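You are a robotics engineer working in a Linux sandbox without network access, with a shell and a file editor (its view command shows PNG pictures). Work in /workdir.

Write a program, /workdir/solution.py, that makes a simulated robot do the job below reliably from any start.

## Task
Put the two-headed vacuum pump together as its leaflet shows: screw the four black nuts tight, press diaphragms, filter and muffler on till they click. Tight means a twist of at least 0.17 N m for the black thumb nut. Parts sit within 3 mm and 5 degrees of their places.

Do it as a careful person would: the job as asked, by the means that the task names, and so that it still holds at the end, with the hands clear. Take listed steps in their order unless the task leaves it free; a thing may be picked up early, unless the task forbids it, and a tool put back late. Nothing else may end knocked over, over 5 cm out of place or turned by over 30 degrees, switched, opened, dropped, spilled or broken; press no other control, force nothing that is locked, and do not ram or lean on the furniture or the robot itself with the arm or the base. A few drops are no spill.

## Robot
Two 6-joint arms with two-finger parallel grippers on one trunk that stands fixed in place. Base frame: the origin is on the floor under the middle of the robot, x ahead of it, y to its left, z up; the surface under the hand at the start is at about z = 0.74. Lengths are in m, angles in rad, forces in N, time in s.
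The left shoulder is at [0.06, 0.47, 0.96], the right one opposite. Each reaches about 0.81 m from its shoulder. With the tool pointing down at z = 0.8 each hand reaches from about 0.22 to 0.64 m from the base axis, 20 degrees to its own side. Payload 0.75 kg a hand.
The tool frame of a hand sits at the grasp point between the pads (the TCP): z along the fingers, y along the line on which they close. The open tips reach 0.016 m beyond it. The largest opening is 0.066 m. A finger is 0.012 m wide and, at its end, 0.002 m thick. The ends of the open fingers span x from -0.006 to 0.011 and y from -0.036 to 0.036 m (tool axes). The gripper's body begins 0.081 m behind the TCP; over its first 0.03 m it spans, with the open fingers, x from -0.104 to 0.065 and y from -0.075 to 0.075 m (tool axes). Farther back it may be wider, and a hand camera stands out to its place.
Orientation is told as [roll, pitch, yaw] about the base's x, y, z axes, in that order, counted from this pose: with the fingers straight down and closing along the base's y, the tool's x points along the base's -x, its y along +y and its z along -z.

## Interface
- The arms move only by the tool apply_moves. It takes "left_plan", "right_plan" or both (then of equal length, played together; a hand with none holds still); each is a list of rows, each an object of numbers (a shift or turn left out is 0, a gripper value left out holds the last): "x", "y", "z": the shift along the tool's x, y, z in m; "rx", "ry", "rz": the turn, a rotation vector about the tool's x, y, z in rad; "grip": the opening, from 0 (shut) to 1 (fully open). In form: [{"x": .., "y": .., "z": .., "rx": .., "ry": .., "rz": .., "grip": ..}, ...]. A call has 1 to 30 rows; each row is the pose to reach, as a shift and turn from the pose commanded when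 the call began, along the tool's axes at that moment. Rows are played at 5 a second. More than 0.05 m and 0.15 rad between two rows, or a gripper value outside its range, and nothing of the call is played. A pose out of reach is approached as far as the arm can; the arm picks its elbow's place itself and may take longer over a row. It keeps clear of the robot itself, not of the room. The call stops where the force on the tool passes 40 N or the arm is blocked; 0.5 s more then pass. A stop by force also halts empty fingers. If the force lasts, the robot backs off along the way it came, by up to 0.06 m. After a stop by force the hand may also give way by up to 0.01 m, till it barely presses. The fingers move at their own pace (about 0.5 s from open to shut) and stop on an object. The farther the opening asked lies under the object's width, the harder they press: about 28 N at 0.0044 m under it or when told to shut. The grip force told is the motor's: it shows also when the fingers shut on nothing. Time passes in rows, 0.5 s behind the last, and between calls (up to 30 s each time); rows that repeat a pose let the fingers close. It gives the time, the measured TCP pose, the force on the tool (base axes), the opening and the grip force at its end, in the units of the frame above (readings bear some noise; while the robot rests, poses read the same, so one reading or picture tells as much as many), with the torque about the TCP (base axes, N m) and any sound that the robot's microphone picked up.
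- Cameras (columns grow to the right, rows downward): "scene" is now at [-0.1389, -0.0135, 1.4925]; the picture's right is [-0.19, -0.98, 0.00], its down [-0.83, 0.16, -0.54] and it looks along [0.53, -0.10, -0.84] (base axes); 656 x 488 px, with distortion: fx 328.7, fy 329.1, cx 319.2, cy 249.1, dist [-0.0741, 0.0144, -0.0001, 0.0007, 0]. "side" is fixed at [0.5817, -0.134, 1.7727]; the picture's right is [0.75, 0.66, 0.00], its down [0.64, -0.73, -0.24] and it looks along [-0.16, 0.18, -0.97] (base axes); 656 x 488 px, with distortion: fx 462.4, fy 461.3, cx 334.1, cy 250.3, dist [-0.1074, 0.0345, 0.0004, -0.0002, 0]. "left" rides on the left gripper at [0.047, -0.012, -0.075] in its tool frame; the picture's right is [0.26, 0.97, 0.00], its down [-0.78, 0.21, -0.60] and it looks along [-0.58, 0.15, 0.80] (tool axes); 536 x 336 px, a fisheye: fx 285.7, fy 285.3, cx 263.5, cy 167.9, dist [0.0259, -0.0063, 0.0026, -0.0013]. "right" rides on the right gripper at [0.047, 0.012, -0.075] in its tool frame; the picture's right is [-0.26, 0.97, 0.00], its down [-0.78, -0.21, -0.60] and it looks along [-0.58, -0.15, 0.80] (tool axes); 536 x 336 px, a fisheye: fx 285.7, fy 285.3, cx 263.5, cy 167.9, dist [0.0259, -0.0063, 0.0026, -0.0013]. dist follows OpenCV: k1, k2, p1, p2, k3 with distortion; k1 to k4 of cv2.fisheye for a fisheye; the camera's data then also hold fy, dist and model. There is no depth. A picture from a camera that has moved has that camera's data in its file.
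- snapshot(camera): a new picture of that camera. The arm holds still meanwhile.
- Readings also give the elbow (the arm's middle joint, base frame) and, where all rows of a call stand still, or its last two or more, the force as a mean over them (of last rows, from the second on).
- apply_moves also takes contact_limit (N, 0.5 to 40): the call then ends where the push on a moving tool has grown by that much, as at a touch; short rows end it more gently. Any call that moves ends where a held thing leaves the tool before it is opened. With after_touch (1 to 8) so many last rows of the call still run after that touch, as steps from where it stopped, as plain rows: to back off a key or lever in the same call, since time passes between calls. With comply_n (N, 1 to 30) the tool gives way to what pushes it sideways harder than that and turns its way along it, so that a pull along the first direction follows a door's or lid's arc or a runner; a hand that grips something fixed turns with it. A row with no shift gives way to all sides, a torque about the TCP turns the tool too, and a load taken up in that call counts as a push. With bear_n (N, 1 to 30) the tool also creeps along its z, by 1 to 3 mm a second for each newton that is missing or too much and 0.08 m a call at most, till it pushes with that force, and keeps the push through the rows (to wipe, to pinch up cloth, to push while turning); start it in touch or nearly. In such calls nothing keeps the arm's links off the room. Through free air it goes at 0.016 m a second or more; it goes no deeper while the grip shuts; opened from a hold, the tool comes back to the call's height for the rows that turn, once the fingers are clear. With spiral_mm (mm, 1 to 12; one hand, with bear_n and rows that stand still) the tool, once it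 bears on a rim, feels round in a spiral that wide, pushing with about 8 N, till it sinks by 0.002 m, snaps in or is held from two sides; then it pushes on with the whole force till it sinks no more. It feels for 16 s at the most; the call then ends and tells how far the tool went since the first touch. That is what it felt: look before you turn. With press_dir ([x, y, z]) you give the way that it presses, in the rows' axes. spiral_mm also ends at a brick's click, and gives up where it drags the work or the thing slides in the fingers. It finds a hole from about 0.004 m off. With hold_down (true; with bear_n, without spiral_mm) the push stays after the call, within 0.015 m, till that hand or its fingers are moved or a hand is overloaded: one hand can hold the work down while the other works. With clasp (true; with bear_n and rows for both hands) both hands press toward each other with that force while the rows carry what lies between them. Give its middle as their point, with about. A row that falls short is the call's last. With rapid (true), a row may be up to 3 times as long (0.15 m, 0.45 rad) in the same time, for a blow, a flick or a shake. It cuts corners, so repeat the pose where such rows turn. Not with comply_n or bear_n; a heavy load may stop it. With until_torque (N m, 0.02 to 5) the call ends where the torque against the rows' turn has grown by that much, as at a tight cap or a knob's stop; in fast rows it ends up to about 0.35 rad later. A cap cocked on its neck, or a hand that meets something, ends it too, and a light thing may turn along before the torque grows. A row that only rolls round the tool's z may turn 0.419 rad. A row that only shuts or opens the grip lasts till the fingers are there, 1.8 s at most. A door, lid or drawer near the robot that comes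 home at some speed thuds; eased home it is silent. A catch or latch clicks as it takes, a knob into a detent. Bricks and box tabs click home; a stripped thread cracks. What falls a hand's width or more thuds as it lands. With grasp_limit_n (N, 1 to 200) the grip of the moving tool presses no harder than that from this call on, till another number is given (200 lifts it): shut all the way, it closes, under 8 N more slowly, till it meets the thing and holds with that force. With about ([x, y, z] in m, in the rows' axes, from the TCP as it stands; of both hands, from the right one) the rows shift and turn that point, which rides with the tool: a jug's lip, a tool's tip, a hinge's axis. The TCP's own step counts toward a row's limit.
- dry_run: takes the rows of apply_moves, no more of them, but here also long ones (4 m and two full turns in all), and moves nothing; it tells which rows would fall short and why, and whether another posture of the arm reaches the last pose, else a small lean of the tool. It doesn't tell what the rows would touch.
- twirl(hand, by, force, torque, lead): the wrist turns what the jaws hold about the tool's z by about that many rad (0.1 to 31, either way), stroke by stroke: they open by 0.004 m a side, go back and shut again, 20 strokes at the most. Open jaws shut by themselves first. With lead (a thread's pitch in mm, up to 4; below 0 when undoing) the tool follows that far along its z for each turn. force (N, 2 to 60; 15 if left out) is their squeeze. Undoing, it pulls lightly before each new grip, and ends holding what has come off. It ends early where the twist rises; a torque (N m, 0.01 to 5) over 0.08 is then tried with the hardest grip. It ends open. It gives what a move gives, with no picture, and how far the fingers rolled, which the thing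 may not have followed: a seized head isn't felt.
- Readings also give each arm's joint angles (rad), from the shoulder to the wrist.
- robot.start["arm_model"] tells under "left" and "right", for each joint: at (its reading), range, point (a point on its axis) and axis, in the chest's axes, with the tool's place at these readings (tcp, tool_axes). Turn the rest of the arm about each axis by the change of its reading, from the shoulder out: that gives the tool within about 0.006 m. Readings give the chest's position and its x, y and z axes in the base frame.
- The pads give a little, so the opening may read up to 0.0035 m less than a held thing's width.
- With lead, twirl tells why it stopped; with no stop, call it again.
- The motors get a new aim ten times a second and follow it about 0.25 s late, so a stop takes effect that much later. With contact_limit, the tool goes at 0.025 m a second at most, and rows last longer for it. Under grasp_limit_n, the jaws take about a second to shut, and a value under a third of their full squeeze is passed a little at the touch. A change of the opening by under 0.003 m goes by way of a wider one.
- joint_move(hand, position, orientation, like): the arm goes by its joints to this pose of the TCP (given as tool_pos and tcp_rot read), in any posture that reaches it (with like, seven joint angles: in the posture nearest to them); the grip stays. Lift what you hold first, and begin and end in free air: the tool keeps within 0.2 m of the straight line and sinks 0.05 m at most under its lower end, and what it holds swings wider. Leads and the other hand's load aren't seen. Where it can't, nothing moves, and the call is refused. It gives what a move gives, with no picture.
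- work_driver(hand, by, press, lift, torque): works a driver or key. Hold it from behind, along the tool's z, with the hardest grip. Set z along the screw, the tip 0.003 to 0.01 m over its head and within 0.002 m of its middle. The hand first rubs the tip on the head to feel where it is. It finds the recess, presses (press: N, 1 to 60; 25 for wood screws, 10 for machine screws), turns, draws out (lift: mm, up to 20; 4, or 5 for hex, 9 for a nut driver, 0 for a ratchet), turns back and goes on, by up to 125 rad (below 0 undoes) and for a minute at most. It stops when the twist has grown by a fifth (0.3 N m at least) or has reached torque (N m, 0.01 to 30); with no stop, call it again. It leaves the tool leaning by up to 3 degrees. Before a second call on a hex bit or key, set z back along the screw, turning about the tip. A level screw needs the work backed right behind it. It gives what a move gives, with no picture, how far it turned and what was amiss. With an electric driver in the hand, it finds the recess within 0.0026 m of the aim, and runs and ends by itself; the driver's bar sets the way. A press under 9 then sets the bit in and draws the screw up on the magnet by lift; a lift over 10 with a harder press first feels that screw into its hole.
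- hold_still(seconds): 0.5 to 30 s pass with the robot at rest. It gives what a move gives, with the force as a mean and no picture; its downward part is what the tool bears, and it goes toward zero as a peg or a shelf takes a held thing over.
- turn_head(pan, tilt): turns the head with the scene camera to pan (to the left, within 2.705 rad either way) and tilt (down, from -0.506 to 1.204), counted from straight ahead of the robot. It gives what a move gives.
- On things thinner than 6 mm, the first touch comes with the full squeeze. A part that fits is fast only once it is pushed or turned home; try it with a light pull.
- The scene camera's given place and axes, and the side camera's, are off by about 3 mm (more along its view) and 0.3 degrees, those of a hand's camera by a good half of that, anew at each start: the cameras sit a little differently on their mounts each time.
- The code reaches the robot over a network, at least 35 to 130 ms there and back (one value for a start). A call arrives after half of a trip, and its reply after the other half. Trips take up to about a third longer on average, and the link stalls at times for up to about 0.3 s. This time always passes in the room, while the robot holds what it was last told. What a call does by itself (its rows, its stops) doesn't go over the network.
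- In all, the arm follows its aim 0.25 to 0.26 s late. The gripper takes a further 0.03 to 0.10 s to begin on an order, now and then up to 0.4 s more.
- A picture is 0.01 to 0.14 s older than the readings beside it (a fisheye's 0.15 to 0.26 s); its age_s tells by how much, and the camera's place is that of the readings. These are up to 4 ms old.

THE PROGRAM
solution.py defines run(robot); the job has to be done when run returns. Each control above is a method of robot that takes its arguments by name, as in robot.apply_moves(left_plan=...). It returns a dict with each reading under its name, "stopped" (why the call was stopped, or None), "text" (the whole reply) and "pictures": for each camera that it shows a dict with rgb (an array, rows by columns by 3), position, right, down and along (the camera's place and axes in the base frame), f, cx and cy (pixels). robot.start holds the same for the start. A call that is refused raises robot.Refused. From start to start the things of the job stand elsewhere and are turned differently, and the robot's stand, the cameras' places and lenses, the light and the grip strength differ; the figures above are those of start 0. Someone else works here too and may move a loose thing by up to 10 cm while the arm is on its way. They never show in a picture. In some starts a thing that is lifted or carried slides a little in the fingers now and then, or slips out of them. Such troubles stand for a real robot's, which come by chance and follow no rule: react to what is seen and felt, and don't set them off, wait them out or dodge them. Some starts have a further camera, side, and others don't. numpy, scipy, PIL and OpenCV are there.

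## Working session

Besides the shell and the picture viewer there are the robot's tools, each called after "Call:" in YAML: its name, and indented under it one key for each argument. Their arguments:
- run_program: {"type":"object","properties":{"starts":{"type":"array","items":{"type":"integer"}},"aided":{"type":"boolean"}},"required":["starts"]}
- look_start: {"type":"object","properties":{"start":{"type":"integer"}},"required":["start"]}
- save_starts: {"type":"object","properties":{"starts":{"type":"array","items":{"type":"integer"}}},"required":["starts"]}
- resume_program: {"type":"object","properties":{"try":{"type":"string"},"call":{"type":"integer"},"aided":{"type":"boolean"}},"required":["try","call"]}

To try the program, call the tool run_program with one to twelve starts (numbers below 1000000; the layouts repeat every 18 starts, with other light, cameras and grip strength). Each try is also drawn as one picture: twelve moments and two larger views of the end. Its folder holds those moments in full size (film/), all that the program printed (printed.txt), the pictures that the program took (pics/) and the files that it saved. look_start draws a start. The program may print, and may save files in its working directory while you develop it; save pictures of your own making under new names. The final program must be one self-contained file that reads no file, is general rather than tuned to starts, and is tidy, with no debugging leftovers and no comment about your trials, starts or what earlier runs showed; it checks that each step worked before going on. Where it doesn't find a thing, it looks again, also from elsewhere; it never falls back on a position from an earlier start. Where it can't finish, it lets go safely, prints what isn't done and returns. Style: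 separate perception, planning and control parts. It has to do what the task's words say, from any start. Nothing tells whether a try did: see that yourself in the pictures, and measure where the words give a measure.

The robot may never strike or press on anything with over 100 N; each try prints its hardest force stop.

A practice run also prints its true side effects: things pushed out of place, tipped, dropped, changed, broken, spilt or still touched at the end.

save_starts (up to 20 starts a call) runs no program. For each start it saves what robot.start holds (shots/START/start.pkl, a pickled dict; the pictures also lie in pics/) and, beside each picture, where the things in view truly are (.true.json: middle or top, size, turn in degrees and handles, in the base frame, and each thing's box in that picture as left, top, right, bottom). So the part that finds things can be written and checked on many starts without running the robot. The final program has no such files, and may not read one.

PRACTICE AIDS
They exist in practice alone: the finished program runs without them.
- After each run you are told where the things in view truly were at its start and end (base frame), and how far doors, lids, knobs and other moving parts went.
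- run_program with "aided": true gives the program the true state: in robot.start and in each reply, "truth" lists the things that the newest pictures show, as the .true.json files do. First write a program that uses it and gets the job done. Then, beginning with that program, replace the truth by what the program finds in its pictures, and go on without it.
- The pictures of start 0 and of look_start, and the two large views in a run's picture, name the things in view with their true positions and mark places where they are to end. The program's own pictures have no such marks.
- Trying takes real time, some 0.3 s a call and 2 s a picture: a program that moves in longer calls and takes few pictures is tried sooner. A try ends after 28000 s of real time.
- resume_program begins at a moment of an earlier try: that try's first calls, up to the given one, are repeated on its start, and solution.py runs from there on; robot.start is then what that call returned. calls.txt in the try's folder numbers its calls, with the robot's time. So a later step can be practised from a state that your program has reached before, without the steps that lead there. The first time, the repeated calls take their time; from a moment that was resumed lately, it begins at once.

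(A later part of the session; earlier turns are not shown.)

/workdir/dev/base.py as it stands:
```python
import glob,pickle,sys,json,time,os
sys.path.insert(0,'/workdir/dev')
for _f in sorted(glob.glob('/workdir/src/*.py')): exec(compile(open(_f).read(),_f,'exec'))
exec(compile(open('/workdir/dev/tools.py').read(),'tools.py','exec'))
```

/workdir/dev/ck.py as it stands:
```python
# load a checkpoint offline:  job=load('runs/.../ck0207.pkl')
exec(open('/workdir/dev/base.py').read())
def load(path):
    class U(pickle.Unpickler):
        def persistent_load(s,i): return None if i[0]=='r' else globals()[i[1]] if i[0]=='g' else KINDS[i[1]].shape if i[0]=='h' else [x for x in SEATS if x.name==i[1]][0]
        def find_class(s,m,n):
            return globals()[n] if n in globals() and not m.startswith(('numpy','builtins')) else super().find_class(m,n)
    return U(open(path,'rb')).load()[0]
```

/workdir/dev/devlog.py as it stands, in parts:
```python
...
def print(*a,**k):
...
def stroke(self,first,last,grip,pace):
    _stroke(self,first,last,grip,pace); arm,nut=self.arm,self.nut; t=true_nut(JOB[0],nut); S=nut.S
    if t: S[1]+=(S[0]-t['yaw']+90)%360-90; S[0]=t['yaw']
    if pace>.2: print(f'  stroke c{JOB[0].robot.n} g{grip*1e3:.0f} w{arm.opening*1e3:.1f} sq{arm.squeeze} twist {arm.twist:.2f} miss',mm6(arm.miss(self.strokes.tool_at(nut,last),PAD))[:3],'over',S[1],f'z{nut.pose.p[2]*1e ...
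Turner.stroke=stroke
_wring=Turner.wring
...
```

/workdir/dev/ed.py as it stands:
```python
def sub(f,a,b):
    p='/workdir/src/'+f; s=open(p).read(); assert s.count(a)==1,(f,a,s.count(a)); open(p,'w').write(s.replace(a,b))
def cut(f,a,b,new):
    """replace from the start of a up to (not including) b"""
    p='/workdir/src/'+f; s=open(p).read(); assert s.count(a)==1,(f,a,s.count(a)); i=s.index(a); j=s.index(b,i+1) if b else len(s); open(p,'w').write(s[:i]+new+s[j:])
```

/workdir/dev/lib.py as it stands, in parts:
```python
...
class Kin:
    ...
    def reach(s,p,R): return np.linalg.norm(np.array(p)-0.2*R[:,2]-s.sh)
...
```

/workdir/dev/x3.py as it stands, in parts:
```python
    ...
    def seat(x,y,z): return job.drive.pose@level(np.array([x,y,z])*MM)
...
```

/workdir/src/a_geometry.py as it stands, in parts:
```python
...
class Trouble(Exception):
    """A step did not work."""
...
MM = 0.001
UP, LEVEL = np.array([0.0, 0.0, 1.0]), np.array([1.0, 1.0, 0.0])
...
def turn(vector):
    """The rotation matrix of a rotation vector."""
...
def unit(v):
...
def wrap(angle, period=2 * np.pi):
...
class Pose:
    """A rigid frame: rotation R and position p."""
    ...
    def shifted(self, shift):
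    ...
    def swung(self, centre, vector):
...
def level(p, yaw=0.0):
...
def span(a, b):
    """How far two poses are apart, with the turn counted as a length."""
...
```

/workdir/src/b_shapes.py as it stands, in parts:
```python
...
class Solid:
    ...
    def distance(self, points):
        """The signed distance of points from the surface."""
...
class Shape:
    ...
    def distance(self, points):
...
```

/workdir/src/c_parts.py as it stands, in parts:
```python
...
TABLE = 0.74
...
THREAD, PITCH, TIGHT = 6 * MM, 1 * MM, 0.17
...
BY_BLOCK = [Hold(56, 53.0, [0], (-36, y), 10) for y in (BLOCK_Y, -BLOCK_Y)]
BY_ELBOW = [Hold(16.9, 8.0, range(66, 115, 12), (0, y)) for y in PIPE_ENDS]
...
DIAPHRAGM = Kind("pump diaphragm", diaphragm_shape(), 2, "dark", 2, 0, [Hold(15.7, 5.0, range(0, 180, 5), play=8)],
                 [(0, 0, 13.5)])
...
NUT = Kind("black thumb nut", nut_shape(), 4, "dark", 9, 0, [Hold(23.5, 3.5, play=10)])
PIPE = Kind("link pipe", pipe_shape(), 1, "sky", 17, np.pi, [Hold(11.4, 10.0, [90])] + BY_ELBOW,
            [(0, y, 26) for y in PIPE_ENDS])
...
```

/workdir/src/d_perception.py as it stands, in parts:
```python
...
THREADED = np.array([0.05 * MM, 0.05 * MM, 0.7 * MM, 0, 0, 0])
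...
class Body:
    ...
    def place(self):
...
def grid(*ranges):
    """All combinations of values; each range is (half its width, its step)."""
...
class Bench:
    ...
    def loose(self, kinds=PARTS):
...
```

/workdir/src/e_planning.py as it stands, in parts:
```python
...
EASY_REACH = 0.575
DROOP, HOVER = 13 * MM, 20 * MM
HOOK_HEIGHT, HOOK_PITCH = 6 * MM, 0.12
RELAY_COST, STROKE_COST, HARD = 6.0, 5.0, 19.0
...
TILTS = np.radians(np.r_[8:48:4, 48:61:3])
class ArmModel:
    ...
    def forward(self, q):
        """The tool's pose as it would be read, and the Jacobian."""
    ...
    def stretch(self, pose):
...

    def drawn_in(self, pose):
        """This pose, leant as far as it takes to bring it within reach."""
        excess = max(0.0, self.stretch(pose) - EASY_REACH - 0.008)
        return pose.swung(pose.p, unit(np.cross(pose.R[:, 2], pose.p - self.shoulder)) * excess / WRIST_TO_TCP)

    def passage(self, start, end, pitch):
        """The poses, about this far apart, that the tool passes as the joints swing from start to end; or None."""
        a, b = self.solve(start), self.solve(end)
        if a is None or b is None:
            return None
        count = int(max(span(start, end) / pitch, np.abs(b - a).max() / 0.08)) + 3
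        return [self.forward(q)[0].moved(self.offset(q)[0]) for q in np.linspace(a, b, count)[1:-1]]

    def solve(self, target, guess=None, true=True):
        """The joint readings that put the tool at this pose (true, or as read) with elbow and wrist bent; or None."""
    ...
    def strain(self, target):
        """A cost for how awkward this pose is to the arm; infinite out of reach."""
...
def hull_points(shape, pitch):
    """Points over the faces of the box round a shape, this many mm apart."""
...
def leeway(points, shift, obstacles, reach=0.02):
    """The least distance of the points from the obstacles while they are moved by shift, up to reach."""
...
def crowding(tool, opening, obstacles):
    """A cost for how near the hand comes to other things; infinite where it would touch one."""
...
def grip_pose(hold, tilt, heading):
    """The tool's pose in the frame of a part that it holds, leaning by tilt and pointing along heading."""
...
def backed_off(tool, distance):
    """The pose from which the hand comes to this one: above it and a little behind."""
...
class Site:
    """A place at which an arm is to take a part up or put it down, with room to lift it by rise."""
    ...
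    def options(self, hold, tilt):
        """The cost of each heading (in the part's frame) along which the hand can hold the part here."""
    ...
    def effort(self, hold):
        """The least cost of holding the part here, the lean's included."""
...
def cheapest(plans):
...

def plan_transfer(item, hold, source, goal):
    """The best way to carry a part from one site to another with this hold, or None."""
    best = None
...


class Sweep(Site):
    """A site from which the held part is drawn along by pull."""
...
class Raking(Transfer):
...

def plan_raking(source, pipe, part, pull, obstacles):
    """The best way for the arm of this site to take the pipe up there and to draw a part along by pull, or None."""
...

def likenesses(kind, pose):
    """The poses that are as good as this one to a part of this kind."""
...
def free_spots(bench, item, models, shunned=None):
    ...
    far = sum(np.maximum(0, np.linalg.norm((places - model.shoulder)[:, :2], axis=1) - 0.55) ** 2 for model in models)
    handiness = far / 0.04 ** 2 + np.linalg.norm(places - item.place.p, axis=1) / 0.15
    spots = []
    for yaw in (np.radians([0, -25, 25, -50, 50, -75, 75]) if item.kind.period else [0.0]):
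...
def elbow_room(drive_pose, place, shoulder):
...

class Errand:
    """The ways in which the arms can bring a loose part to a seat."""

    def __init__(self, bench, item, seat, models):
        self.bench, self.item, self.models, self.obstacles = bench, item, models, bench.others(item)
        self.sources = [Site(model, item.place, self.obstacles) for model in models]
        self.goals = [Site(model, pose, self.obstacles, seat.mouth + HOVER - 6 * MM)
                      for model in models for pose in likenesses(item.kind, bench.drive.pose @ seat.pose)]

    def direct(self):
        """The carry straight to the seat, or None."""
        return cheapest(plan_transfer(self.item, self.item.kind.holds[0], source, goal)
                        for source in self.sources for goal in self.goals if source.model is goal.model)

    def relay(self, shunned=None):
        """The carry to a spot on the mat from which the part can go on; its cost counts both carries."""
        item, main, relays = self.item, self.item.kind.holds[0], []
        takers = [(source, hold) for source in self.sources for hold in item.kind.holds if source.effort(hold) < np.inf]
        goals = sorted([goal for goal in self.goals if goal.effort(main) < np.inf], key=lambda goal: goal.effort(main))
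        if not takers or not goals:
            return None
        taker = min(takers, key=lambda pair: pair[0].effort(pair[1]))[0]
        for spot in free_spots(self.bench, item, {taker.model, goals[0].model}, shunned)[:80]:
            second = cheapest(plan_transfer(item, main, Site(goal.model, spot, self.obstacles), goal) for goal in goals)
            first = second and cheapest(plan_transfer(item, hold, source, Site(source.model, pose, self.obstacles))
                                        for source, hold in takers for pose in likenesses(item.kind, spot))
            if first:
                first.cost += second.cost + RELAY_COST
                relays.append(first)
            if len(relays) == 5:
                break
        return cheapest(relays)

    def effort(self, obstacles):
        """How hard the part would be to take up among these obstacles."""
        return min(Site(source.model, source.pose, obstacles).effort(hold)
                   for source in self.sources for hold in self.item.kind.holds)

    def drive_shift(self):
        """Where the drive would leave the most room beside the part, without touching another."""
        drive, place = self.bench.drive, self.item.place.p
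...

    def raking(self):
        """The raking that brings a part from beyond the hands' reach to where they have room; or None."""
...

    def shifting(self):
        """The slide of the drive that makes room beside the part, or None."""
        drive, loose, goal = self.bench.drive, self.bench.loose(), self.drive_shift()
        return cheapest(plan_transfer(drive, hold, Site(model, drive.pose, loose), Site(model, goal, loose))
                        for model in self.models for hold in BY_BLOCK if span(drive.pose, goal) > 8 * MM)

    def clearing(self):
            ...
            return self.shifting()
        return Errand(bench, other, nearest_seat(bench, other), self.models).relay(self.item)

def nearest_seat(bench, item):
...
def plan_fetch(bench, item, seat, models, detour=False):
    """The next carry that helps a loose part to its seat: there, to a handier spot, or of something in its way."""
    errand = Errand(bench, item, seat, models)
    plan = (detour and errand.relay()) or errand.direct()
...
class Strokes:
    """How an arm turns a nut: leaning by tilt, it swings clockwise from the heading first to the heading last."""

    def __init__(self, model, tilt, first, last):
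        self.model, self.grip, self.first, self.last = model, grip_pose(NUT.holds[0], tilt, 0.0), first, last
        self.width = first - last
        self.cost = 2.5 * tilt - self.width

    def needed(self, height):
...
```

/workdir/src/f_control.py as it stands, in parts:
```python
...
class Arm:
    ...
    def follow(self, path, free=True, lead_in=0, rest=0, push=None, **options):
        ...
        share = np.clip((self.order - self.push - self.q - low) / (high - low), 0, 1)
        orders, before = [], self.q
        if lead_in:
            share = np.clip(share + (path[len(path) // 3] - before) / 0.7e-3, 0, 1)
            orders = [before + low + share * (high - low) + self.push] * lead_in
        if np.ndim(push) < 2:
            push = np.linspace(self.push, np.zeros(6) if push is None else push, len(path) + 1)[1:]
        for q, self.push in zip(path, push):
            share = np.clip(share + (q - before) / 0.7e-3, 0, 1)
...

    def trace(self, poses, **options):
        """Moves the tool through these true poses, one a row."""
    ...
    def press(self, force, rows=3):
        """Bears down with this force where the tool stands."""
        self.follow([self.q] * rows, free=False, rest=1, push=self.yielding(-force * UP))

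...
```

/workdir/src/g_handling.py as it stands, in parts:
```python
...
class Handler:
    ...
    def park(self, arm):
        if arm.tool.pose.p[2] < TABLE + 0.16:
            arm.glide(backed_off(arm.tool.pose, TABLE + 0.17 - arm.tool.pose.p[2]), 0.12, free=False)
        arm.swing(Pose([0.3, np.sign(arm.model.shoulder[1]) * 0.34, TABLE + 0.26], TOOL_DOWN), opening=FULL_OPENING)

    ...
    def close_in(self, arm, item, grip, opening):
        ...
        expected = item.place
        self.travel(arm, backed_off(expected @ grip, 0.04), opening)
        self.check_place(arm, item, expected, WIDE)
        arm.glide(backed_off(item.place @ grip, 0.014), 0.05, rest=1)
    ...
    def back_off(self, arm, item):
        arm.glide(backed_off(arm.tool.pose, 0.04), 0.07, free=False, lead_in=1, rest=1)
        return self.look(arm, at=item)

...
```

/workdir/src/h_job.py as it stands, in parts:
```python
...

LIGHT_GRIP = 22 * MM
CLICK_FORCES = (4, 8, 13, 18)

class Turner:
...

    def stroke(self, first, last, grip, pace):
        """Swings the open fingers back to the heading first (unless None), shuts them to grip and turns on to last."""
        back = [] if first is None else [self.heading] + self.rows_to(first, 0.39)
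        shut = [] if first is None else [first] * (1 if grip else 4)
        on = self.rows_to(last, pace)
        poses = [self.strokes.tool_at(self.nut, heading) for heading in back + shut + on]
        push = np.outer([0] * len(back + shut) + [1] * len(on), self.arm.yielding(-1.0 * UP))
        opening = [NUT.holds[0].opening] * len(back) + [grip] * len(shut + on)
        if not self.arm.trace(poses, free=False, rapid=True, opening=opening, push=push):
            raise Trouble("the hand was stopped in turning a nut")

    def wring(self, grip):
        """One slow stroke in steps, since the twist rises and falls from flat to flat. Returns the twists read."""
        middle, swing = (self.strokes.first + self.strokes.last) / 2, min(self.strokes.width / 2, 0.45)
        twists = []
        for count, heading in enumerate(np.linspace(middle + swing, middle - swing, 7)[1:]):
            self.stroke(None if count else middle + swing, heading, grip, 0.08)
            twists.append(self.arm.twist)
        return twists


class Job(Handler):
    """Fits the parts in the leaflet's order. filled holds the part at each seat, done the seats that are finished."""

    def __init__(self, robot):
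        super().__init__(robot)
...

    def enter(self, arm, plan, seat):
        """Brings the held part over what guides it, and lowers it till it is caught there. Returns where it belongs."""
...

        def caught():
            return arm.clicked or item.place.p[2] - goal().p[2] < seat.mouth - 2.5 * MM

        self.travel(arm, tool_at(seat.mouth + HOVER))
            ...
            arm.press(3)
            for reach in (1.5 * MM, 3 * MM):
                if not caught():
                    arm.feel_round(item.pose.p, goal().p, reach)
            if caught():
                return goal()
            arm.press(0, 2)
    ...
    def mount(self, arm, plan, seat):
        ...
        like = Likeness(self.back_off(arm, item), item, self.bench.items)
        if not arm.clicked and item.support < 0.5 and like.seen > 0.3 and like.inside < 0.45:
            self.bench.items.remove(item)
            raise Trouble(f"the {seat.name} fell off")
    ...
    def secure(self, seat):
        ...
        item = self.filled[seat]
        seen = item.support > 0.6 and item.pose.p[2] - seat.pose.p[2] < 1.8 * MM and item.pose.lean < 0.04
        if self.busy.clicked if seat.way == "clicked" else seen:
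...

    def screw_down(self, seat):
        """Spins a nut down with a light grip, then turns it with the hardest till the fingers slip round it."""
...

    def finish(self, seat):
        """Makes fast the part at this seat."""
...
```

```bash
cd /workdir && export OMP_NUM_THREADS=1 OPENBLAS_NUM_THREADS=1; cat > /tmp/d2.py <<'E'
exec(open('/workdir/dev/ck.py').read())
job=load('/workdir/runs/039_start103/ck0074.pkl'); b=job.bench
part=b.loose([DIAPHRAGM])[0]; pipe=b.loose([PIPE])[0]
for m in job.models:
  source=Site(m,pipe.place,b.others(pipe))
  print('LR'[m is job.models[1]],[[ (round(np.degrees(t)),[round(np.degrees(h)) for h in source.options(hold,t)]) for t in TILTS[::3]] for hold in BY_ELBOW])
  for pull in [(0,.09)]:
    pull=np.array([pull[0],pull[1]*np.sign(m.shoulder[1]),0])
    back = np.arange(0.01, 0.09, MM)[:, None] * -unit(pull)
    behind = back[np.argmax(part.shape.distance(back @ part.place.R + MM * UP) > 12 * MM)]
    hook, pull = part.place.p + behind + HOOK_HEIGHT * UP, pull + 0.015 * unit(pull)
    others=[o for o in b.others(pipe) if o is not part]
    for hold in BY_ELBOW[:1]:
        side = np.sign(hold.at[1])
        for heading in source.model.heading(hook) + np.radians(np.arange(-60, 61, 10)):
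            pose = level(hook, heading + side * np.pi / 2) @ Pose(R=turn([side * HOOK_PITCH, 0, 0])) @ Pose(hold.at)
            lw=leeway(pose(hull_points(pipe.shape, 5)), pull, others)
            s=Sweep(m,pose,others,pull); o=[]
            if lw>3*MM:
              for t in TILTS[3::2]:
                best=None
                for h in hold.headings:
                    if abs(wrap(h+pose.yaw-m.heading(pose.p)))>1.4: continue
                    tool=pose@grip_pose(hold,t,h); st=m.strain(tool); sl=m.strain(tool.shifted(HOVER*UP)); cr=max(crowding(tool.shifted(k*pull),hold.opening,s.obstacles) for k in (0,.3,.6,1))
                    k=(int(np.isinf(st+sl))+int(np.isinf(cr)),np.isinf(st+sl),st+sl+cr)
                    if best is None or k<best[0]: best=(k,('r' if np.isinf(st+sl) else '')+('c' if np.isinf(cr) else '') or f'{st+sl+cr:.0f}@{np.degrees(h):.0f}')
                o.append(f'{np.degrees(t):.0f}:{best[1]}')
            print(round(np.degrees(heading)),(pose(hold.at)*1e3).round(),round(lw*1e3),o)
E
python3 /tmp/d2.py
```

```text
L [[(8, [78, 90, 102, 114]), (20, [78, 90, 102, 114]), (32, [78, 90]), (44, [78]), (54, [])], [(8, []), (20, []), (32, [102, 114]), (44, []), (54, [])]]
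-101 [681.  55. 759.] 20 ['20:r', '28:r', '36:r', '44:r', '51:r', '57:r']
-91 [663.  57. 759.] 20 ['20:r', '28:r', '36:r', '44:r', '51:r', '57:r']
-81 [644.  55. 759.] 20 ['20:r', '28:r', '36:r', '44:c', '51:4@102', '57:0@102']
-71 [626.  51. 759.] 20 ['20:r', '28:r', '36:c', '44:c', '51:c', '57:c']
-61 [609.  43. 759.] 17 ['20:rc', '28:rc', '36:c', '44:c', '51:c', '57:c']
-51 [593.  33. 759.] 1 []
-41 [580.  20. 759.] -13 []
-31 [569.   5. 759.] -23 []
-21 [560. -12. 759.] -26 []
-11 [555. -30. 759.] -27 []
-1 [553. -49. 759.] -28 []
9 [555. -68. 759.] -24 []
19 [559. -86. 759.] -27 []
R [[(8, []), (20, [246, 258, 270, 282]), (32, [246, 258]), (44, [246, 258]), (54, [])], [(8, []), (20, []), (32, []), (44, []), (54, [])]]
-21 [560.  56. 759.] -27 []
-11 [555.  38. 759.] -26 []
-1 [553.  19. 759.] -27 []
9 [555.   0. 759.] -28 []
19 [559. -18. 759.] -28 []
29 [567. -35. 759.] -26 []
39 [577. -50. 759.] -17 []
49 [590. -64. 759.] -4 []
59 [606. -75. 759.] 9 ['20:rc', '28:rc', '36:c', '44:c', '51:c', '57:c']
69 [622. -83. 759.] 13 ['20:r', '28:r', '36:c', '44:c', '51:c', '57:c']
79 [640. -88. 759.] 15 ['20:r', '28:r', '36:c', '44:c', '51:c', '57:c']
89 [659. -90. 759.] 10 ['20:r', '28:r', '36:r', '44:r', '51:c', '57:c']
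99 [678. -89. 759.] 11 ['20:r', '28:r', '36:r', '44:r', '51:rc', '57:rc']
```

```bash
cd /workdir && ls dev; cat dev/t2.py | head -40; cat dev/t11.py
```

```text
P.json
__pycache__
an1.py
an2.py
an3.py
base.py
build.py
calib.py
calib2.py
ck.py
col.py
crop.py
crops.py
det.py
det2.py
det3.py
devlog.py
ed.py
errm.py
fing.py
fits.pkl
hand0.py
lay.py
leaf.py
lib.py
lines.pkl
lines2.pkl
m1.py
m2.py
m3.py
m4.py
m5.py
models.py
out
plan0.py
plan1.py
plan2.py
plan3.py
plan4.py
pnp0.py
sheet.py
sim.py
summ.sh
t1.py
t10.py
t11.py
t12.py
t13.py
t14.py
t15.py
t2.py
t3.py
t4.py
t5.py
t6.py
t7.py
t8.py
t9.py
t_seek.py
tools.py
x1.py
x2.py
x3.py
x4.py
x5.py
x6.py
x7.py
x8.py
x9.py
x_drop.py
x_hand.py
x_none.py
x_nut.py
x_rake.py
x_reach.py
x_skip.py
x_two.py
zoom.py
exec(open('/workdir/dev/ck.py').read())
def pic(run,name):
    d=json.load(open(f'/workdir/runs/{run}/pics/{name}.json')); d['rgb']=cv2.imread(f'/workdir/runs/{run}/pics/{name}.png')[:,:,::-1].copy(); return d
def pic_of(run,call):
    snaps=[int(l.split()[0]) for l in open(f'/workdir/runs/{run}/calls.txt') if 'snapshot' in l]
    names=sorted([f[:-5] for f in os.listdir(f'/workdir/runs/{run}/pics') if f.endswith('.json') and not f.startswith('000') and 'true' not in f],key=lambda s:int(s.split('_')[0]))
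    return pic(run,names[snaps.index(call)])
def replay(job,arm,run,call,opening,searches=NARROW):
    p=pic_of(run,call); cam=camera_pose(p); b=job.bench
    nominal=arm.reading0.inv@camera_pose(arm.first_picture) if hasattr(arm,'reading0') else None
    s=start_of(0); sd=arm.side; rd=Pose(s[sd+'_tool_pos'], Rotation.from_euler("xyz", s[sd+'_tcp_rot']).as_matrix() @ TOOL_DOWN); nominal=rd.inv@camera_pose(s['pictures'][sd])
    reading=cam@nominal.inv; q=arm.model.solve(reading,true=False); arm.model.fade(span(arm.reading,reading))
    arm.tool.pose=reading.moved(arm.model.offset(q)[0]); arm.q=q; arm.reading=reading
    v=View(p,arm.camera,finger_mask(Lens(p),arm.mount,opening,p['rgb'].shape[:2],4)); t0=arm.tool.pose
    b.track(v,arm.tool,arm.slack(),searches); arm.learn()
    print(call,f'B{b.backing():.2f}',mm6(t0.step_to(arm.tool.pose))); return v
if __name__=='__main__':
    run='026_start43'; job=load(f'/workdir/runs/{run}/ck0371.pkl'); arm=job.arms[1]; it=job.bench.loose([FILTER])[0]
    for c in (374,376,378): replay(job,arm,run,c,.035)
    it.attach(arm.tool,HELD)
    for c,s in ((382,NARROW),(386,NARROW),(388,(4,2))): v=replay(job,arm,run,c,.022,s); print(mm6(Pose().step_to(job.bench.drive.place.inv@it.place)))
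    cv2.imwrite('dev/out/a.png',overlay(v,job.bench.items,1.5))
# offline: whole job's plans and routes for each layout
exec(open('/workdir/dev/sim.py').read())
from multiprocessing import Pool
def route(b,m,a,c,opening,load):
    calls=[0]; P=m.passage
    def counted(*x): calls[0]+=1; calls.append(P(*x)); return calls[-1]
    m.passage=counted; way=plan_route(m,a,c,opening,load,b.others(load)); del m.passage
    bad='' if calls[-1] else '!UNSOLVED'
    if calls[0]>=(15 if load else 12): bad+='!TOP'
    for p,q in ((a,way[0]),(way[1],c)):
        for s in np.linspace(0,1,5):
            r=m.solve(p.moved(s*p.step_to(q)))
            if r is None or r[4]<.25: bad+='!LEG'; break
    return f'{calls[0]}{bad}'
def job(n):
    b,models=bench_of(n); story=[]; t0=time.time(); at={}
    for seat in SEATS:
        place=b.drive.pose(seat.pose.p*[1,3,1])
        for _ in range(8):
            parts=sorted(b.loose([seat.kind]),key=lambda i:np.linalg.norm(i.place.p-place))
            if not parts: story.append('none'); break
            plan=next(filter(None,(plan_fetch(b,i,seat,models) for i in parts)),None)
            if plan is None: return n,story+['FAIL '+seat.name]
            m,it=plan.model,plan.item; home=Pose([0.3,np.sign(m.shoulder[1])*0.34,TABLE+0.26],TOOL_DOWN)
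            r1=route(b,m,at.get(m,home),backed_off(it.place@plan.grip,.04),plan.hold.opening,None); r2=''
            if it is not b.drive:
                keep=it.pose; src=(it.place@plan.grip).shifted(.015*UP); it.parent=Body(src); it.pose=plan.grip.inv
                r2=route(b,m,src,plan.goal.shifted((.015 if plan.is_relay else seat.mouth+HOVER)*UP)@plan.grip,plan.hold.width,it); it.parent=None; it.pose=keep
            at={m:backed_off(plan.goal@plan.grip,.04)}
            tag=f"{it.kind.name.split()[-1][:3]}{'LR'[m is models[1]]}{plan.cost:.0f}"+(f'({r1},{r2})' if '!' in r1+r2 or VERB else '')
            if isinstance(plan,Raking):
                plan.part.pose=plan.part.pose.shifted(plan.pull-.017*unit(plan.pull)); story.append(f'RAKE-{tag}{(plan.part.pose.p[:2]*1e3).round()}')
            elif it is b.drive: b.drive.pose=plan.goal; story.append(f'SHIFT{((plan.goal.p-b.origin.p)[:2]*1e3).round()}')
            elif plan.is_relay: it.pose=plan.goal; story.append('r-'+tag)
            else:
                it.pose=plan.goal; it.attach(b.drive,FITTED)
                if plan.cost>9 or '(' in tag: story.append(tag)
                break
        else: return n,story+['LOOP '+seat.name]
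    return n,story+[f'{time.time()-t0:.0f}s']
VERB=0
if __name__=='__main__':
    with Pool(2) as P:
        for n,s in P.imap(job,[int(a) for a in sys.argv[1:]] or range(18)): print(n,*s,flush=True)
```

```bash
cd /workdir && for f in runs/0[23]*/log.txt; do if grep -q "no longer where" $f; then echo "== $f"; grep -E "CHECKPOINT.*from|no longer" $f | grep -A1 -B1 "no longer" | grep -v "^--" | sed -E 's/== CHECKPOINT [0-9]+ t([0-9.]+) cpu[0-9]+ wall[0-9]+/t\1/' | cut -c1-110; fi; done 2>/dev/null | head -120
```

```text
== runs/025_start6/log.txt
TROUBLE the link pipe is no longer where it was
link pipe: the link pipe is no longer where it was; trying again.
TROUBLE the exhaust muffler is no longer where it was
exhaust muffler: the exhaust muffler is no longer where it was; trying again.
== runs/026_start38/log.txt
t161.4 left valve plate: valve plate from [563. 128.] L cost 21 tilt 12 hold 1 to [415. 180. 740.]
left valve plate: the valve plate is no longer where it was; trying again.
t182.4 left valve plate: valve plate from [579. 126.] L cost 22 tilt 16 hold 1 to [415. 180. 740.]
== runs/026_start40/log.txt
t8.8 left diaphragm: pump diaphragm from [668. 167.] L cost 8 tilt 32 hold 0 to [542.  46. 802.]
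left diaphragm: the pump diaphragm is no longer where it was; trying again.
t35.1 left diaphragm: pump diaphragm from [626. 256.] L cost 5 tilt 20 hold 0 to [542.  46. 802.]
== runs/026_start41/log.txt
t8.8 left diaphragm: pump diaphragm from [623. 135.] L cost 6 tilt 24 hold 0 to [538.  40. 802.]
left diaphragm: the pump diaphragm is no longer where it was; trying again.
t31.0 left diaphragm: pump diaphragm from [653.  64.] L cost 20 tilt 48 hold 0 to [538.  40. 802.]
== runs/026_start43/log.txt
t519.9 inlet filter: inlet filter from [ 765. -267.] R cost 16 tilt 48 hold 0 to [546.  61. 830.]
inlet filter: the pump drive is no longer where it was; trying again.
t562.2 inlet filter: inlet filter from [ 765. -266.] R cost 16 tilt 48 hold 0 to [546.  61. 830.]
== runs/026_start50/log.txt
t9.1 left diaphragm: pump diaphragm from [656. 107.] L cost 10 tilt 36 hold 0 to [543.  51. 802.]
left diaphragm: the pump diaphragm is no longer where it was; trying again.
t32.5 left diaphragm: pump diaphragm from [ 637. -123.] R cost 13 tilt 44 hold 0 to [542.  51. 802.]
== runs/031_start54/log.txt
t526.8 link pipe: link pipe from [370.  -0.] R cost 7 tilt 32 hold 0 to [528. -16. 828.]
link pipe: the link pipe is no longer where it was; trying again.
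t549.3 link pipe: link pipe from [356.  -2.] R cost 6 tilt 32 hold 0 to [528. -16. 828.]
== runs/031_start66/log.txt
t103.9 right valve plate: valve plate from [ 526. -201.] R cost 3 tilt 16 hold 0 to [548. -96. 806.]
right valve plate: the valve plate is no longer where it was; trying again.
t113.4 right valve plate: valve plate from [ 611. -172.] R cost 19 tilt 12 hold 2 to [ 385. -200.  740.]
== runs/031_start70/log.txt
t171.7 left valve plate: valve plate from [568. 147.] L cost 6 tilt 28 hold 0 to [547.  42. 806.]
left valve plate: the valve plate is no longer where it was; trying again.
t184.4 left valve plate: valve plate from [611. 120.] L cost 24 tilt 20 hold 2 to [385. 160. 740.]
== runs/031_start71/log.txt
t37.7 left diaphragm: pump diaphragm from [667. 100.] L cost 16 tilt 44 hold 0 to [533.  41. 802.]
left diaphragm: the pump diaphragm is no longer where it was; trying again.
t54.0 left diaphragm: link pipe from [432. -17.] L cost 15 tilt 36 hold 1 to [633.  62. 752.]
== runs/037_start78/log.txt
t167.8 red head: red pump head from [513. 238.] L cost 12 tilt 8 hold 0 to [310.   0. 740.]
red head: the red pump head is no longer where it was; trying again.
t181.4 red head: red pump head from [450. 258.] L cost 12 tilt 8 hold 0 to [310.   0. 740.]
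== runs/038_start57/log.txt
t303.0 blue head: blue pump head from [359. -12.] L cost 6 tilt 28 hold 0 to [537.  46. 816.]
blue head: the blue pump head is no longer where it was; trying again.
t321.4 blue head: blue pump head from [362. -15.] L cost 6 tilt 28 hold 0 to [537.  46. 816.]
blue head: the blue pump head is no longer where it was; trying again.
t335.3 blue head: blue pump head from [363. -15.] L cost 14 tilt 8 hold 0 to [325. -20. 740.]
blue head: the blue pump head is no longer where it was; trying again.
t361.6 blue head: blue pump head from [363. -14.] L cost 14 tilt 8 hold 0 to [325. -20. 740.]
blue head: the blue pump head is no longer where it was; trying again.
t389.2 blue head: blue pump head from [363. -14.] L cost 6 tilt 28 hold 0 to [538.  46. 816.]
blue head: the blue pump head is no longer where it was; trying again.
t403.6 blue head: blue pump head from [363. -14.] L cost 6 tilt 28 hold 0 to [538.  46. 816.]
blue head: the blue pump head is no longer where it was; trying again.
t418.4 blue head: blue pump head from [363. -14.] L cost 15 tilt 8 hold 0 to [340.   0. 740.]
blue head: the blue pump head is no longer where it was; trying again.
t444.2 blue head: blue pump head from [363. -14.] L cost 15 tilt 8 hold 0 to [340.   0. 740.]
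blue head: the blue pump head is no longer where it was; trying again.
t474.0 blue head: blue pump head from [363. -14.] L cost 6 tilt 28 hold 0 to [538.  47. 816.]
blue head: the blue pump head is no longer where it was; trying again.
t488.6 blue head: blue pump head from [363. -14.] L cost 6 tilt 28 hold 0 to [538.  47. 816.]
blue head: the blue pump head is no longer where it was; trying again.
t503.0 blue head: blue pump head from [363. -14.] L cost 15 tilt 8 hold 0 to [325.   0. 740.]
blue head: the blue pump head is no longer where it was; trying again.
== runs/038_start60/log.txt
t624.0 exhaust muffler: exhaust muffler from [371.  -2.] R cost 1 tilt 12 hold 0 to [ 545. -105.  830.]
exhaust muffler: the exhaust muffler is no longer where it was; trying again.
t638.7 exhaust muffler: exhaust muffler from [328.  74.] R cost 1 tilt 12 hold 0 to [ 545. -105.  830.]
== runs/038_start77/log.txt
t776.6 inlet filter: inlet filter from [ 555. -343.] R cost 8 tilt 8 hold 0 to [325. -20. 740.]
inlet filter: the inlet filter is no longer where it was; trying again.
t790.4 inlet filter: inlet filter from [ 513. -316.] R cost 8 tilt 8 hold 0 to [325. -20. 740.]
== runs/039_start101/log.txt
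t105.2 right valve plate: valve plate from [ 563. -173.] R cost 18 tilt 8 hold 2 to [ 430. -220.  740.]
right valve plate: the valve plate is no longer where it was; trying again.
t127.0 right valve plate: valve plate from [524. 137.] L cost 19 tilt 8 hold 2 to [310.  20. 740.]
== runs/039_start103/log.txt
t99.2 right diaphragm: pump diaphragm from [ 634. -104.] R cost 12 tilt 40 hold 0 to [533. -91. 802.]
right diaphragm: the pump diaphragm is no longer where it was; trying again.
t128.8 right diaphragm: pump drive from [532. -21.] L cost 2 tilt 8 hold 0 to [527. -18. 740.]
== runs/039_start104/log.txt
t38.0 left diaphragm: pump diaphragm from [654. 106.] L cost 12 tilt 40 hold 0 to [539.  51. 802.]
left diaphragm: the pump diaphragm is no longer where it was; trying again.
t51.4 left diaphragm: pump diaphragm from [628. 163.] L cost 7 tilt 28 hold 0 to [539.  51. 802.]
== runs/039_start108/log.txt
t37.4 left diaphragm: pump diaphragm from [668. 148.] L cost 9 tilt 32 hold 0 to [540.  47. 802.]
left diaphragm: the pump diaphragm is no longer where it was; trying again.
t46.2 left diaphragm: link pipe from [442. -16.] L cost 12 tilt 28 hold 1 to [624.  67. 752.]
== runs/039_start109/log.txt
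t35.1 left diaphragm: pump diaphragm from [672. 106.] L cost 10 tilt 36 hold 0 to [543.  39. 802.]
left diaphragm: the pump diaphragm is no longer where it was; trying again.
t43.3 left diaphragm: pump diaphragm from [665.  97.] L cost 10 tilt 36 hold 0 to [543.  39. 802.]
left diaphragm: the pump diaphragm is no longer where it was; trying again.
t49.6 left diaphragm: link pipe from [408. -40.] L cost 19 tilt 28 hold 1 to [622.  41. 752.]
```

```bash
cd /workdir && cat runs/039_start111/log.txt runs/039_start104/log.txt | grep "PLACE nut" | awk '$4<0.5' | head -20; echo; cat runs/03[6-9]*/log.txt | grep "PLACE" | awk '$5>0.4 && $6<0.6' | sort | awk '{print}' | head -70
```

```text
    PLACE nut 64 0.22 0.82 0.79 0.97
    PLACE nut 72 0.18 0.84 0.78 0.96
    PLACE nut 79 0.24 0.84 0.76 0.90
    PLACE nut 64 0.22 0.83 0.78 0.97
    PLACE nut 71 0.18 0.84 0.74 0.94
    PLACE nut 79 0.21 0.85 0.77 0.94
    PLACE nut 65 0.22 0.83 0.79 0.98
    PLACE nut 73 0.15 0.86 0.75 0.96
    PLACE nut 81 0.21 0.87 0.73 0.96
    PLACE nut 59 0.18 0.87 0.86 0.37
    PLACE nut 70 0.25 0.90 0.87 0.19
    PLACE nut 75 0.25 0.90 0.88 0.16
    PLACE nut 59 0.20 0.87 0.88 0.34
    PLACE nut 70 0.25 0.90 0.89 0.20
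    PLACE nut 74 0.28 0.90 0.86 0.19
    PLACE nut 60 0.22 0.87 0.89 0.36
    PLACE nut 70 0.23 0.91 0.87 0.20
    PLACE nut 76 0.28 0.90 0.86 0.20

    PLACE diaphragm 117 0.00 0.93 0.00 1.00
    PLACE diaphragm 118 0.00 1.00 0.00 1.00
    PLACE diaphragm 122 0.00 1.00 0.00 1.00
    PLACE diaphragm 125 0.10 0.82 0.42 0.99
    PLACE filter 135 0.09 1.00 0.23 1.00
    PLACE head 227 0.11 0.75 0.34 1.00
    PLACE muffler 78 0.00 1.00 0.00 1.00
    PLACE nut 59 0.02 0.81 0.43 0.81
    PLACE nut 59 0.03 0.80 0.43 0.81
    PLACE nut 60 0.02 0.80 0.43 0.89
    PLACE nut 60 0.03 0.80 0.43 0.87
    PLACE nut 75 0.03 0.85 0.43 0.55
    PLACE nut 76 0.04 0.84 0.44 0.54
    PLACE nut 77 0.00 0.81 0.49 0.43
    PLACE nut 77 0.04 0.84 0.45 0.46
    PLACE nut 78 0.03 0.84 0.44 0.58
    PLACE nut 79 0.01 0.82 0.50 0.43
    PLACE nut 80 0.03 0.81 0.50 0.40
    PLACE nut 81 0.00 0.81 0.51 0.37
    PLACE plate 200 0.01 0.60 0.53 0.63
```

```bash
cd /workdir && cat > /tmp/e1.py <<'E'
exec(open('/workdir/dev/ed.py').read())
# --- reach
cut('e_planning.py','    def drawn_in(self, pose):','    def passage(','''    def drawn_in(self, pose):
        """This pose, leant as far as it takes to bring it within reach."""
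        axis = unit(np.cross(pose.R[:, 2], pose.p - self.shoulder))
        for angle in np.arange(0, 1.0, 0.02):
            leant = pose.swung(pose.p, angle * axis)
            q = self.solve(leant)
            if q is not None and self.stretch(self.forward(q)[0]) < EASY_REACH + 0.01:
                return leant
        return pose

''')
sub('g_handling.py','''            arm.glide(backed_off(arm.tool.pose, TABLE + 0.17 - arm.tool.pose.p[2]), 0.12, free=False)
''','''            arm.withdraw(TABLE + 0.17 - arm.tool.pose.p[2], 0.12)
''')
sub('g_handling.py','''        arm.glide(backed_off(arm.tool.pose, 0.04), 0.07, free=False, lead_in=1, rest=1)
''','''        arm.withdraw(0.04, 0.07, lead_in=1, rest=1)
''')
sub('g_handling.py','''        self.travel(arm, backed_off(expected @ grip, 0.04), opening)
''','''        self.travel(arm, arm.model.drawn_in(backed_off(expected @ grip, 0.04)), opening)
''')
sub('f_control.py','''    def trace(self, poses, **options):''','''    def withdraw(self, distance, speed, **options):
        """Draws the hand up and back."""
        self.glide(self.model.drawn_in(backed_off(self.tool.pose, distance)), speed, free=False, **options)

    def trace(self, poses, **options):''')
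# --- press takes up the slack
sub('f_control.py','''        orders, before = [], self.q
        if lead_in:
            share = np.clip(share + (path[len(path) // 3] - before) / 0.7e-3, 0, 1)
            orders = [before + low + share * (high - low) + self.push] * lead_in
        if np.ndim(push) < 2:
            push = np.linspace(self.push, np.zeros(6) if push is None else push, len(path) + 1)[1:]
''','''        orders, before, push = [], self.q, np.zeros(6) if push is None else push
        if lead_in:
            share = np.clip(share + (path[len(path) // 3] - before + push) / 0.7e-3, 0, 1)
            orders = [before + low + share * (high - low) + self.push] * lead_in
        if np.ndim(push) < 2:
            push = np.linspace(self.push, push, len(path) + 1)[1:]
''')
sub('f_control.py','''        self.follow([self.q] * rows, free=False, rest=1, push=self.yielding(-force * UP))''','''        self.follow([self.q] * rows, free=False, lead_in=1, rest=1, push=self.yielding(-force * UP))''')
# --- spots
sub('e_planning.py','''    handiness = far / 0.04 ** 2 + np.linalg.norm(places - item.place.p, axis=1) / 0.15
''','''    cramped = np.maximum(0, 0.33 - places[:, 0]) / 0.02
    handiness = far / 0.04 ** 2 + cramped ** 2 + np.linalg.norm(places - item.place.p, axis=1) / 0.15
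''')
# --- errands
cut('e_planning.py','def plan_raking(source','def likenesses(','''def sweeps(model, part, pull, obstacles):
    """The sites at which this arm may set the pipe down to draw a part along by pull, each with its hold."""
    back = np.arange(0.01, 0.09, MM)[:, None] * -unit(pull)
    behind = back[np.argmax(part.shape.distance(back @ part.place.R + MM * UP) > 12 * MM)]
    hook, sites = part.place.p + behind + HOOK_HEIGHT * UP, []
    for hold in BY_ELBOW:
        side = np.sign(hold.at[1])
        for heading in model.heading(hook) + np.radians(np.arange(-60, 61, 10)):
            pose = level(hook, heading + side * np.pi / 2) @ Pose(R=turn([side * HOOK_PITCH, 0, 0])) @ Pose(hold.at)
            if leeway(pose(hull_points(PIPE.shape, 5)), pull, obstacles) > 3 * MM:
                sites.append((Sweep(model, pose, obstacles, pull), hold))
    return sites


''')
cut('e_planning.py','class Errand:','    def effort(self, obstacles):','''class Errand:
    """The ways in which the arms can bring a loose part to one of its goals: sites, each with the hold to use."""

    def __init__(self, bench, item, goals, models):
        self.bench, self.item, self.goals, self.models = bench, item, goals, models
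        self.obstacles = bench.others(item)
        self.sources = [Site(model, item.place, self.obstacles) for model in models]

    @classmethod
    def to_seat(cls, bench, item, seat, models):
        goals = [(Site(model, pose, bench.others(item), seat.mouth + HOVER - 6 * MM), item.kind.holds[0])
                 for model in models for pose in likenesses(item.kind, bench.drive.pose @ seat.pose)]
        return cls(bench, item, goals, models)

    def direct(self):
        """The carry straight to a goal, or None."""
        return cheapest(plan_transfer(self.item, hold, source, goal)
                        for source in self.sources for goal, hold in self.goals if source.model is goal.model)

    def relay(self, shunned=None):
        """The carry to a spot on the mat from which the part can go on; its cost counts both carries."""
        item, relays = self.item, []
        takers = easiest((source, hold) for source in self.sources for hold in item.kind.holds)
        goals = easiest(self.goals)
        if not takers or not goals:
            return None
        spots = free_spots(self.bench, item, {takers[0][0].model, goals[0][0].model}, shunned)
        for count, spot in enumerate(spots[:60] + spots[60:660:5]):
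            onward = {model: Site(model, spot, self.obstacles) for model in self.models}
            second = cheapest(plan_transfer(item, hold, onward[goal.model], goal) for goal, hold in goals)
            first = second and cheapest(plan_transfer(item, hold, source, Site(source.model, pose, self.obstacles))
                                        for source, hold in takers for pose in likenesses(item.kind, spot))
            if first:
                first.cost += second.cost + RELAY_COST
                relays.append(first)
            if len(relays) == 5 or (relays and count > 80):
                break
        return cheapest(relays)

''')
sub('e_planning.py','''def plan_transfer(item''','''def easiest(pairs):
    """Those pairs of a site and a hold that an arm can manage, the easiest first."""
    efforts = {(site, hold): site.effort(hold) for site, hold in pairs}
    return sorted((pair for pair in efforts if efforts[pair] < np.inf), key=efforts.get)


def plan_transfer(item''')
cut('e_planning.py','    def raking(self):','    def shifting(self):','''    def pulls(self):
        """The free slides of the part that end with more room for a hand, each with that arm; the best first."""
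        item, points, found = self.item, self.item.place(hull_points(self.item.shape, 8)), []
        for pull in np.pad(grid((0.06, 0.015), (0.14, 0.02)), ((0, 0), (0, 1))):
            room, place = leeway(points + 0.3 * pull, 0.7 * pull, self.obstacles), item.place.p + pull
            for model in self.models if room > 3 * MM and np.linalg.norm(pull) > 0.03 else ():
                beyond = max(0.0, np.linalg.norm((place - model.shoulder) * LEVEL) - 0.68)
                worth = min(elbow_room(self.bench.drive.pose, place, model.shoulder), 0.05) - beyond + 0.5 * room
                found.append((worth - 0.1 * np.linalg.norm(pull), model, pull + 0.015 * unit(pull)))
        return [(model, pull) for _, model, pull in sorted(found, key=lambda each: -each[0])]

    def raking(self):
        """The raking that brings the part within the hands' reach, or the carry of the pipe that prepares it."""
        bench, item, errands = self.bench, self.item, []
        pipe = next((other for other in bench.loose([PIPE]) if other is not item), None)
        for model, pull in self.pulls()[:48] if pipe else ():
            goals = easiest(sweeps(model, item, pull, [other for other in self.obstacles if other is not pipe]))
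            if goals and len(errands) < 10:
                errands.append(Errand(bench, pipe, goals, self.models))
                carry = errands[-1].direct()
                if carry:
                    return Raking(carry, item, pull)
        return next(filter(None, (errand.relay(item) for errand in errands[::4])), None)

''')
sub('e_planning.py','''        return cheapest(plan_transfer(drive, hold, Site(model, drive.pose, loose), Site(model, goal, loose))
                        for model in self.models for hold in BY_BLOCK if span(drive.pose, goal) > 8 * MM)''','''        if np.linalg.norm(goal.p - drive.pose.p) < 0.01:
            return None
        return cheapest(plan_transfer(drive, hold, Site(model, drive.pose, loose), Site(model, goal, loose))
                        for model in self.models for hold in BY_BLOCK)''')
sub('e_planning.py','return Errand(bench, other, nearest_seat(bench, other), self.models).relay(self.item)','return Errand.to_seat(bench, other, nearest_seat(bench, other), self.models).relay(self.item)')
sub('e_planning.py','errand = Errand(bench, item, seat, models)','errand = Errand.to_seat(bench, item, seat, models)')
# --- nuts
sub('e_planning.py','''        self.cost = 2.5 * tilt - self.width
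''','''        self.cost, self.advance = 2.5 * tilt - self.width, PITCH * (self.width - 0.12) / (2 * np.pi)
''')
sub('e_planning.py','''    """How an arm turns a nut: leaning by tilt, it swings clockwise from the heading first to the heading last."""
''','''    """How an arm turns a nut: leaning by tilt, it swings clockwise from the heading first to the heading last.

    advance: how far one stroke brings a free nut down.
    """
''')
cut('h_job.py','    def stroke(self, first','class Job(','''    def stroke(self, first, last, grip, pace):
        """Swings the open fingers back to the heading first (unless None), shuts them to grip and turns on to last.

        Returns whether the stroke ran to its end.
        """
        back = [] if first is None else [self.heading] + self.rows_to(first, 0.39)
        shut = [] if first is None else [first] * (1 if grip else 4)
        on = self.rows_to(last, pace)
        poses = [self.strokes.tool_at(self.nut, heading) for heading in back + shut + on]
        push = np.outer([0] * len(back + shut) + [1] * len(on), self.arm.yielding(-1.0 * UP))
        opening = [OPEN_GRIP] * len(back) + [grip] * len(shut + on)
        return self.arm.trace(poses, free=False, rapid=True, opening=opening, push=push)

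    def wring(self, grip):
        """One slow stroke in steps, since the twist rises and falls from flat to flat. Returns the twists read."""
        middle, swing = (self.strokes.first + self.strokes.last) / 2, min(self.strokes.width / 2, 0.45)
        twists = []
        for count, heading in enumerate(np.linspace(middle + swing, middle - swing, 7)[1:]):
            if not self.stroke(None if count else middle + swing, heading, grip, 0.08):
                raise Trouble("the hand was stopped in tightening a nut")
            twists.append(self.arm.twist)
        return twists


''')
sub('h_job.py','LIGHT_GRIP = 22 * MM\n','LIGHT_GRIP, OPEN_GRIP = 22 * MM, NUT.holds[0].opening\n')
sub('h_job.py','''        def caught():
            return arm.clicked or item.place.p[2] - goal().p[2] < seat.mouth - 2.5 * MM
''','''        def caught(depth):
            return arm.clicked or item.place.p[2] - goal().p[2] < seat.mouth - depth
''')
sub('h_job.py','''            for reach in (1.5 * MM, 3 * MM):
                if not caught():
                    arm.feel_round(item.pose.p, goal().p, reach)
            if caught():
''','''            for reach in (1.5 * MM, 3 * MM):
                if not caught(4 * MM):
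                    arm.feel_round(item.pose.p, goal().p, reach)
            if caught(2.5 * MM):
''')
sub('h_job.py','''        if not arm.clicked and item.support < 0.5 and like.seen > 0.3 and like.inside < 0.45:
''','''        if not arm.clicked and item.support < 0.35 and ("thud" in arm.sounds or like.seen > 0.3 and like.inside < 0.6):
''')
cut('h_job.py','    def screw_down(self, seat):','    def finish(self','''    def reach_nut(self, seat):
        """Brings a hand round the nut at this seat, and feels whether it is there."""
        nut = self.filled[seat]
        strokes = plan_strokes(self.bench, nut, seat, self.models)
        if strokes is None:
            raise Trouble(f"there is no room to turn the {seat.name}")
        arm, nut.play = self.arm_for(strokes), THREADED
        self.close_in(arm, nut, nut.place.inv @ strokes.tool_at(nut, strokes.first), OPEN_GRIP)
        arm.grip(0.0)
        if arm.opening < LIGHT_GRIP / 2 and nut.support < 0.35:
            self.bench.items.remove(self.filled.pop(seat))
            raise Trouble(f"the {seat.name} is gone")
        return Turner(arm, nut, strokes)

    def spin_down(self, seat):
        """Runs a nut down its thread with a light grip, which may lose it once it is down. Returns the hand at work."""
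        turner = self.reach_nut(seat)
        nut = turner.nut
        for count in range(turner.strokes.needed(min(THREAD, self.rise(seat) + MM))):
            if turner.stroke(turner.strokes.first, turner.strokes.last, LIGHT_GRIP, 0.3):
                nut.pose = nut.pose.shifted(-min(turner.strokes.advance, self.rise(seat)) * UP)
                if count % 5 == 0:
                    turner.arm.grip(OPEN_GRIP)
                    self.look(turner.arm)
            else:
                turner.arm.grip(OPEN_GRIP)
                self.back_off(turner.arm, nut)
                turner = self.reach_nut(seat)
                if self.rise(seat) < MM:
                    break
        return turner

    def screw_down(self, seat):
        """Spins a nut down, then turns it with the hardest grip till the fingers slip round it."""
        turner = self.spin_down(seat)
        arm, nut = turner.arm, turner.nut
        idle, peaks = np.median(turner.wring(OPEN_GRIP)), []
        while len(peaks) < 3 or (len(peaks) < 8 and min(peaks[-2:]) < TIGHT):
            peaks.append(max(turner.wring(0.0)) - idle)
        arm.grip(OPEN_GRIP)
        self.back_off(arm, nut)
        if min(peaks[-2:]) < TIGHT or (nut.support > 0.6 and self.rise(seat) > 1.5 * MM):
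            raise Trouble(f"the {seat.name} is not tight")

''')
sub('h_job.py','''    def enter(self, arm, plan, seat):''','''    def rise(self, seat):
        """How far the part at this seat stands over its place."""
        return self.filled[seat].pose.p[2] - seat.pose.p[2]

    def enter(self, arm, plan, seat):''')
sub('h_job.py','item.pose.p[2] - seat.pose.p[2] < 1.8 * MM and','self.rise(seat) < 1.8 * MM and')
E
python3 /tmp/e1.py && sed -i 's/^    _stroke(self,first,last,grip,pace); arm,nut/    r=_stroke(self,first,last,grip,pace); arm,nut/; s/^Turner.stroke=stroke/    return r\nTurner.stroke=stroke/' dev/devlog.py && grep -n -A6 "^def stroke" dev/devlog.py | cut -c1-120; cat dev/base.py | head -30; cat dev/build.py; awk 'length>120' src/*.py
```

```text
114:def stroke(self,first,last,grip,pace):
115-    r=_stroke(self,first,last,grip,pace); arm,nut=self.arm,self.nut; t=true_nut(JOB[0],nut); S=nut.S
116-    if t: S[1]+=(S[0]-t['yaw']+90)%360-90; S[0]=t['yaw']
117-    if pace>.2: print(f'  stroke c{JOB[0].robot.n} g{grip*1e3:.0f} w{arm.opening*1e3:.1f} sq{arm.squeeze} twist {arm
118-    return r
119-Turner.stroke=stroke
120-_wring=Turner.wring
import glob,pickle,sys,json,time,os
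sys.path.insert(0,'/workdir/dev')
for _f in sorted(glob.glob('/workdir/src/*.py')): exec(compile(open(_f).read(),_f,'exec'))
exec(compile(open('/workdir/dev/tools.py').read(),'tools.py','exec'))
import sys,glob
src=''.join(open(f).read() for f in sorted(glob.glob('/workdir/src/*.py')))
if len(sys.argv)>1:
    src+='\n\n'+open('/workdir/dev/tools.py').read()+''.join(open('/workdir/dev/'+f).read() for f in sys.argv[1:])
open('/workdir/solution.py','w').write(src)
compile(src,'solution.py','exec')
```

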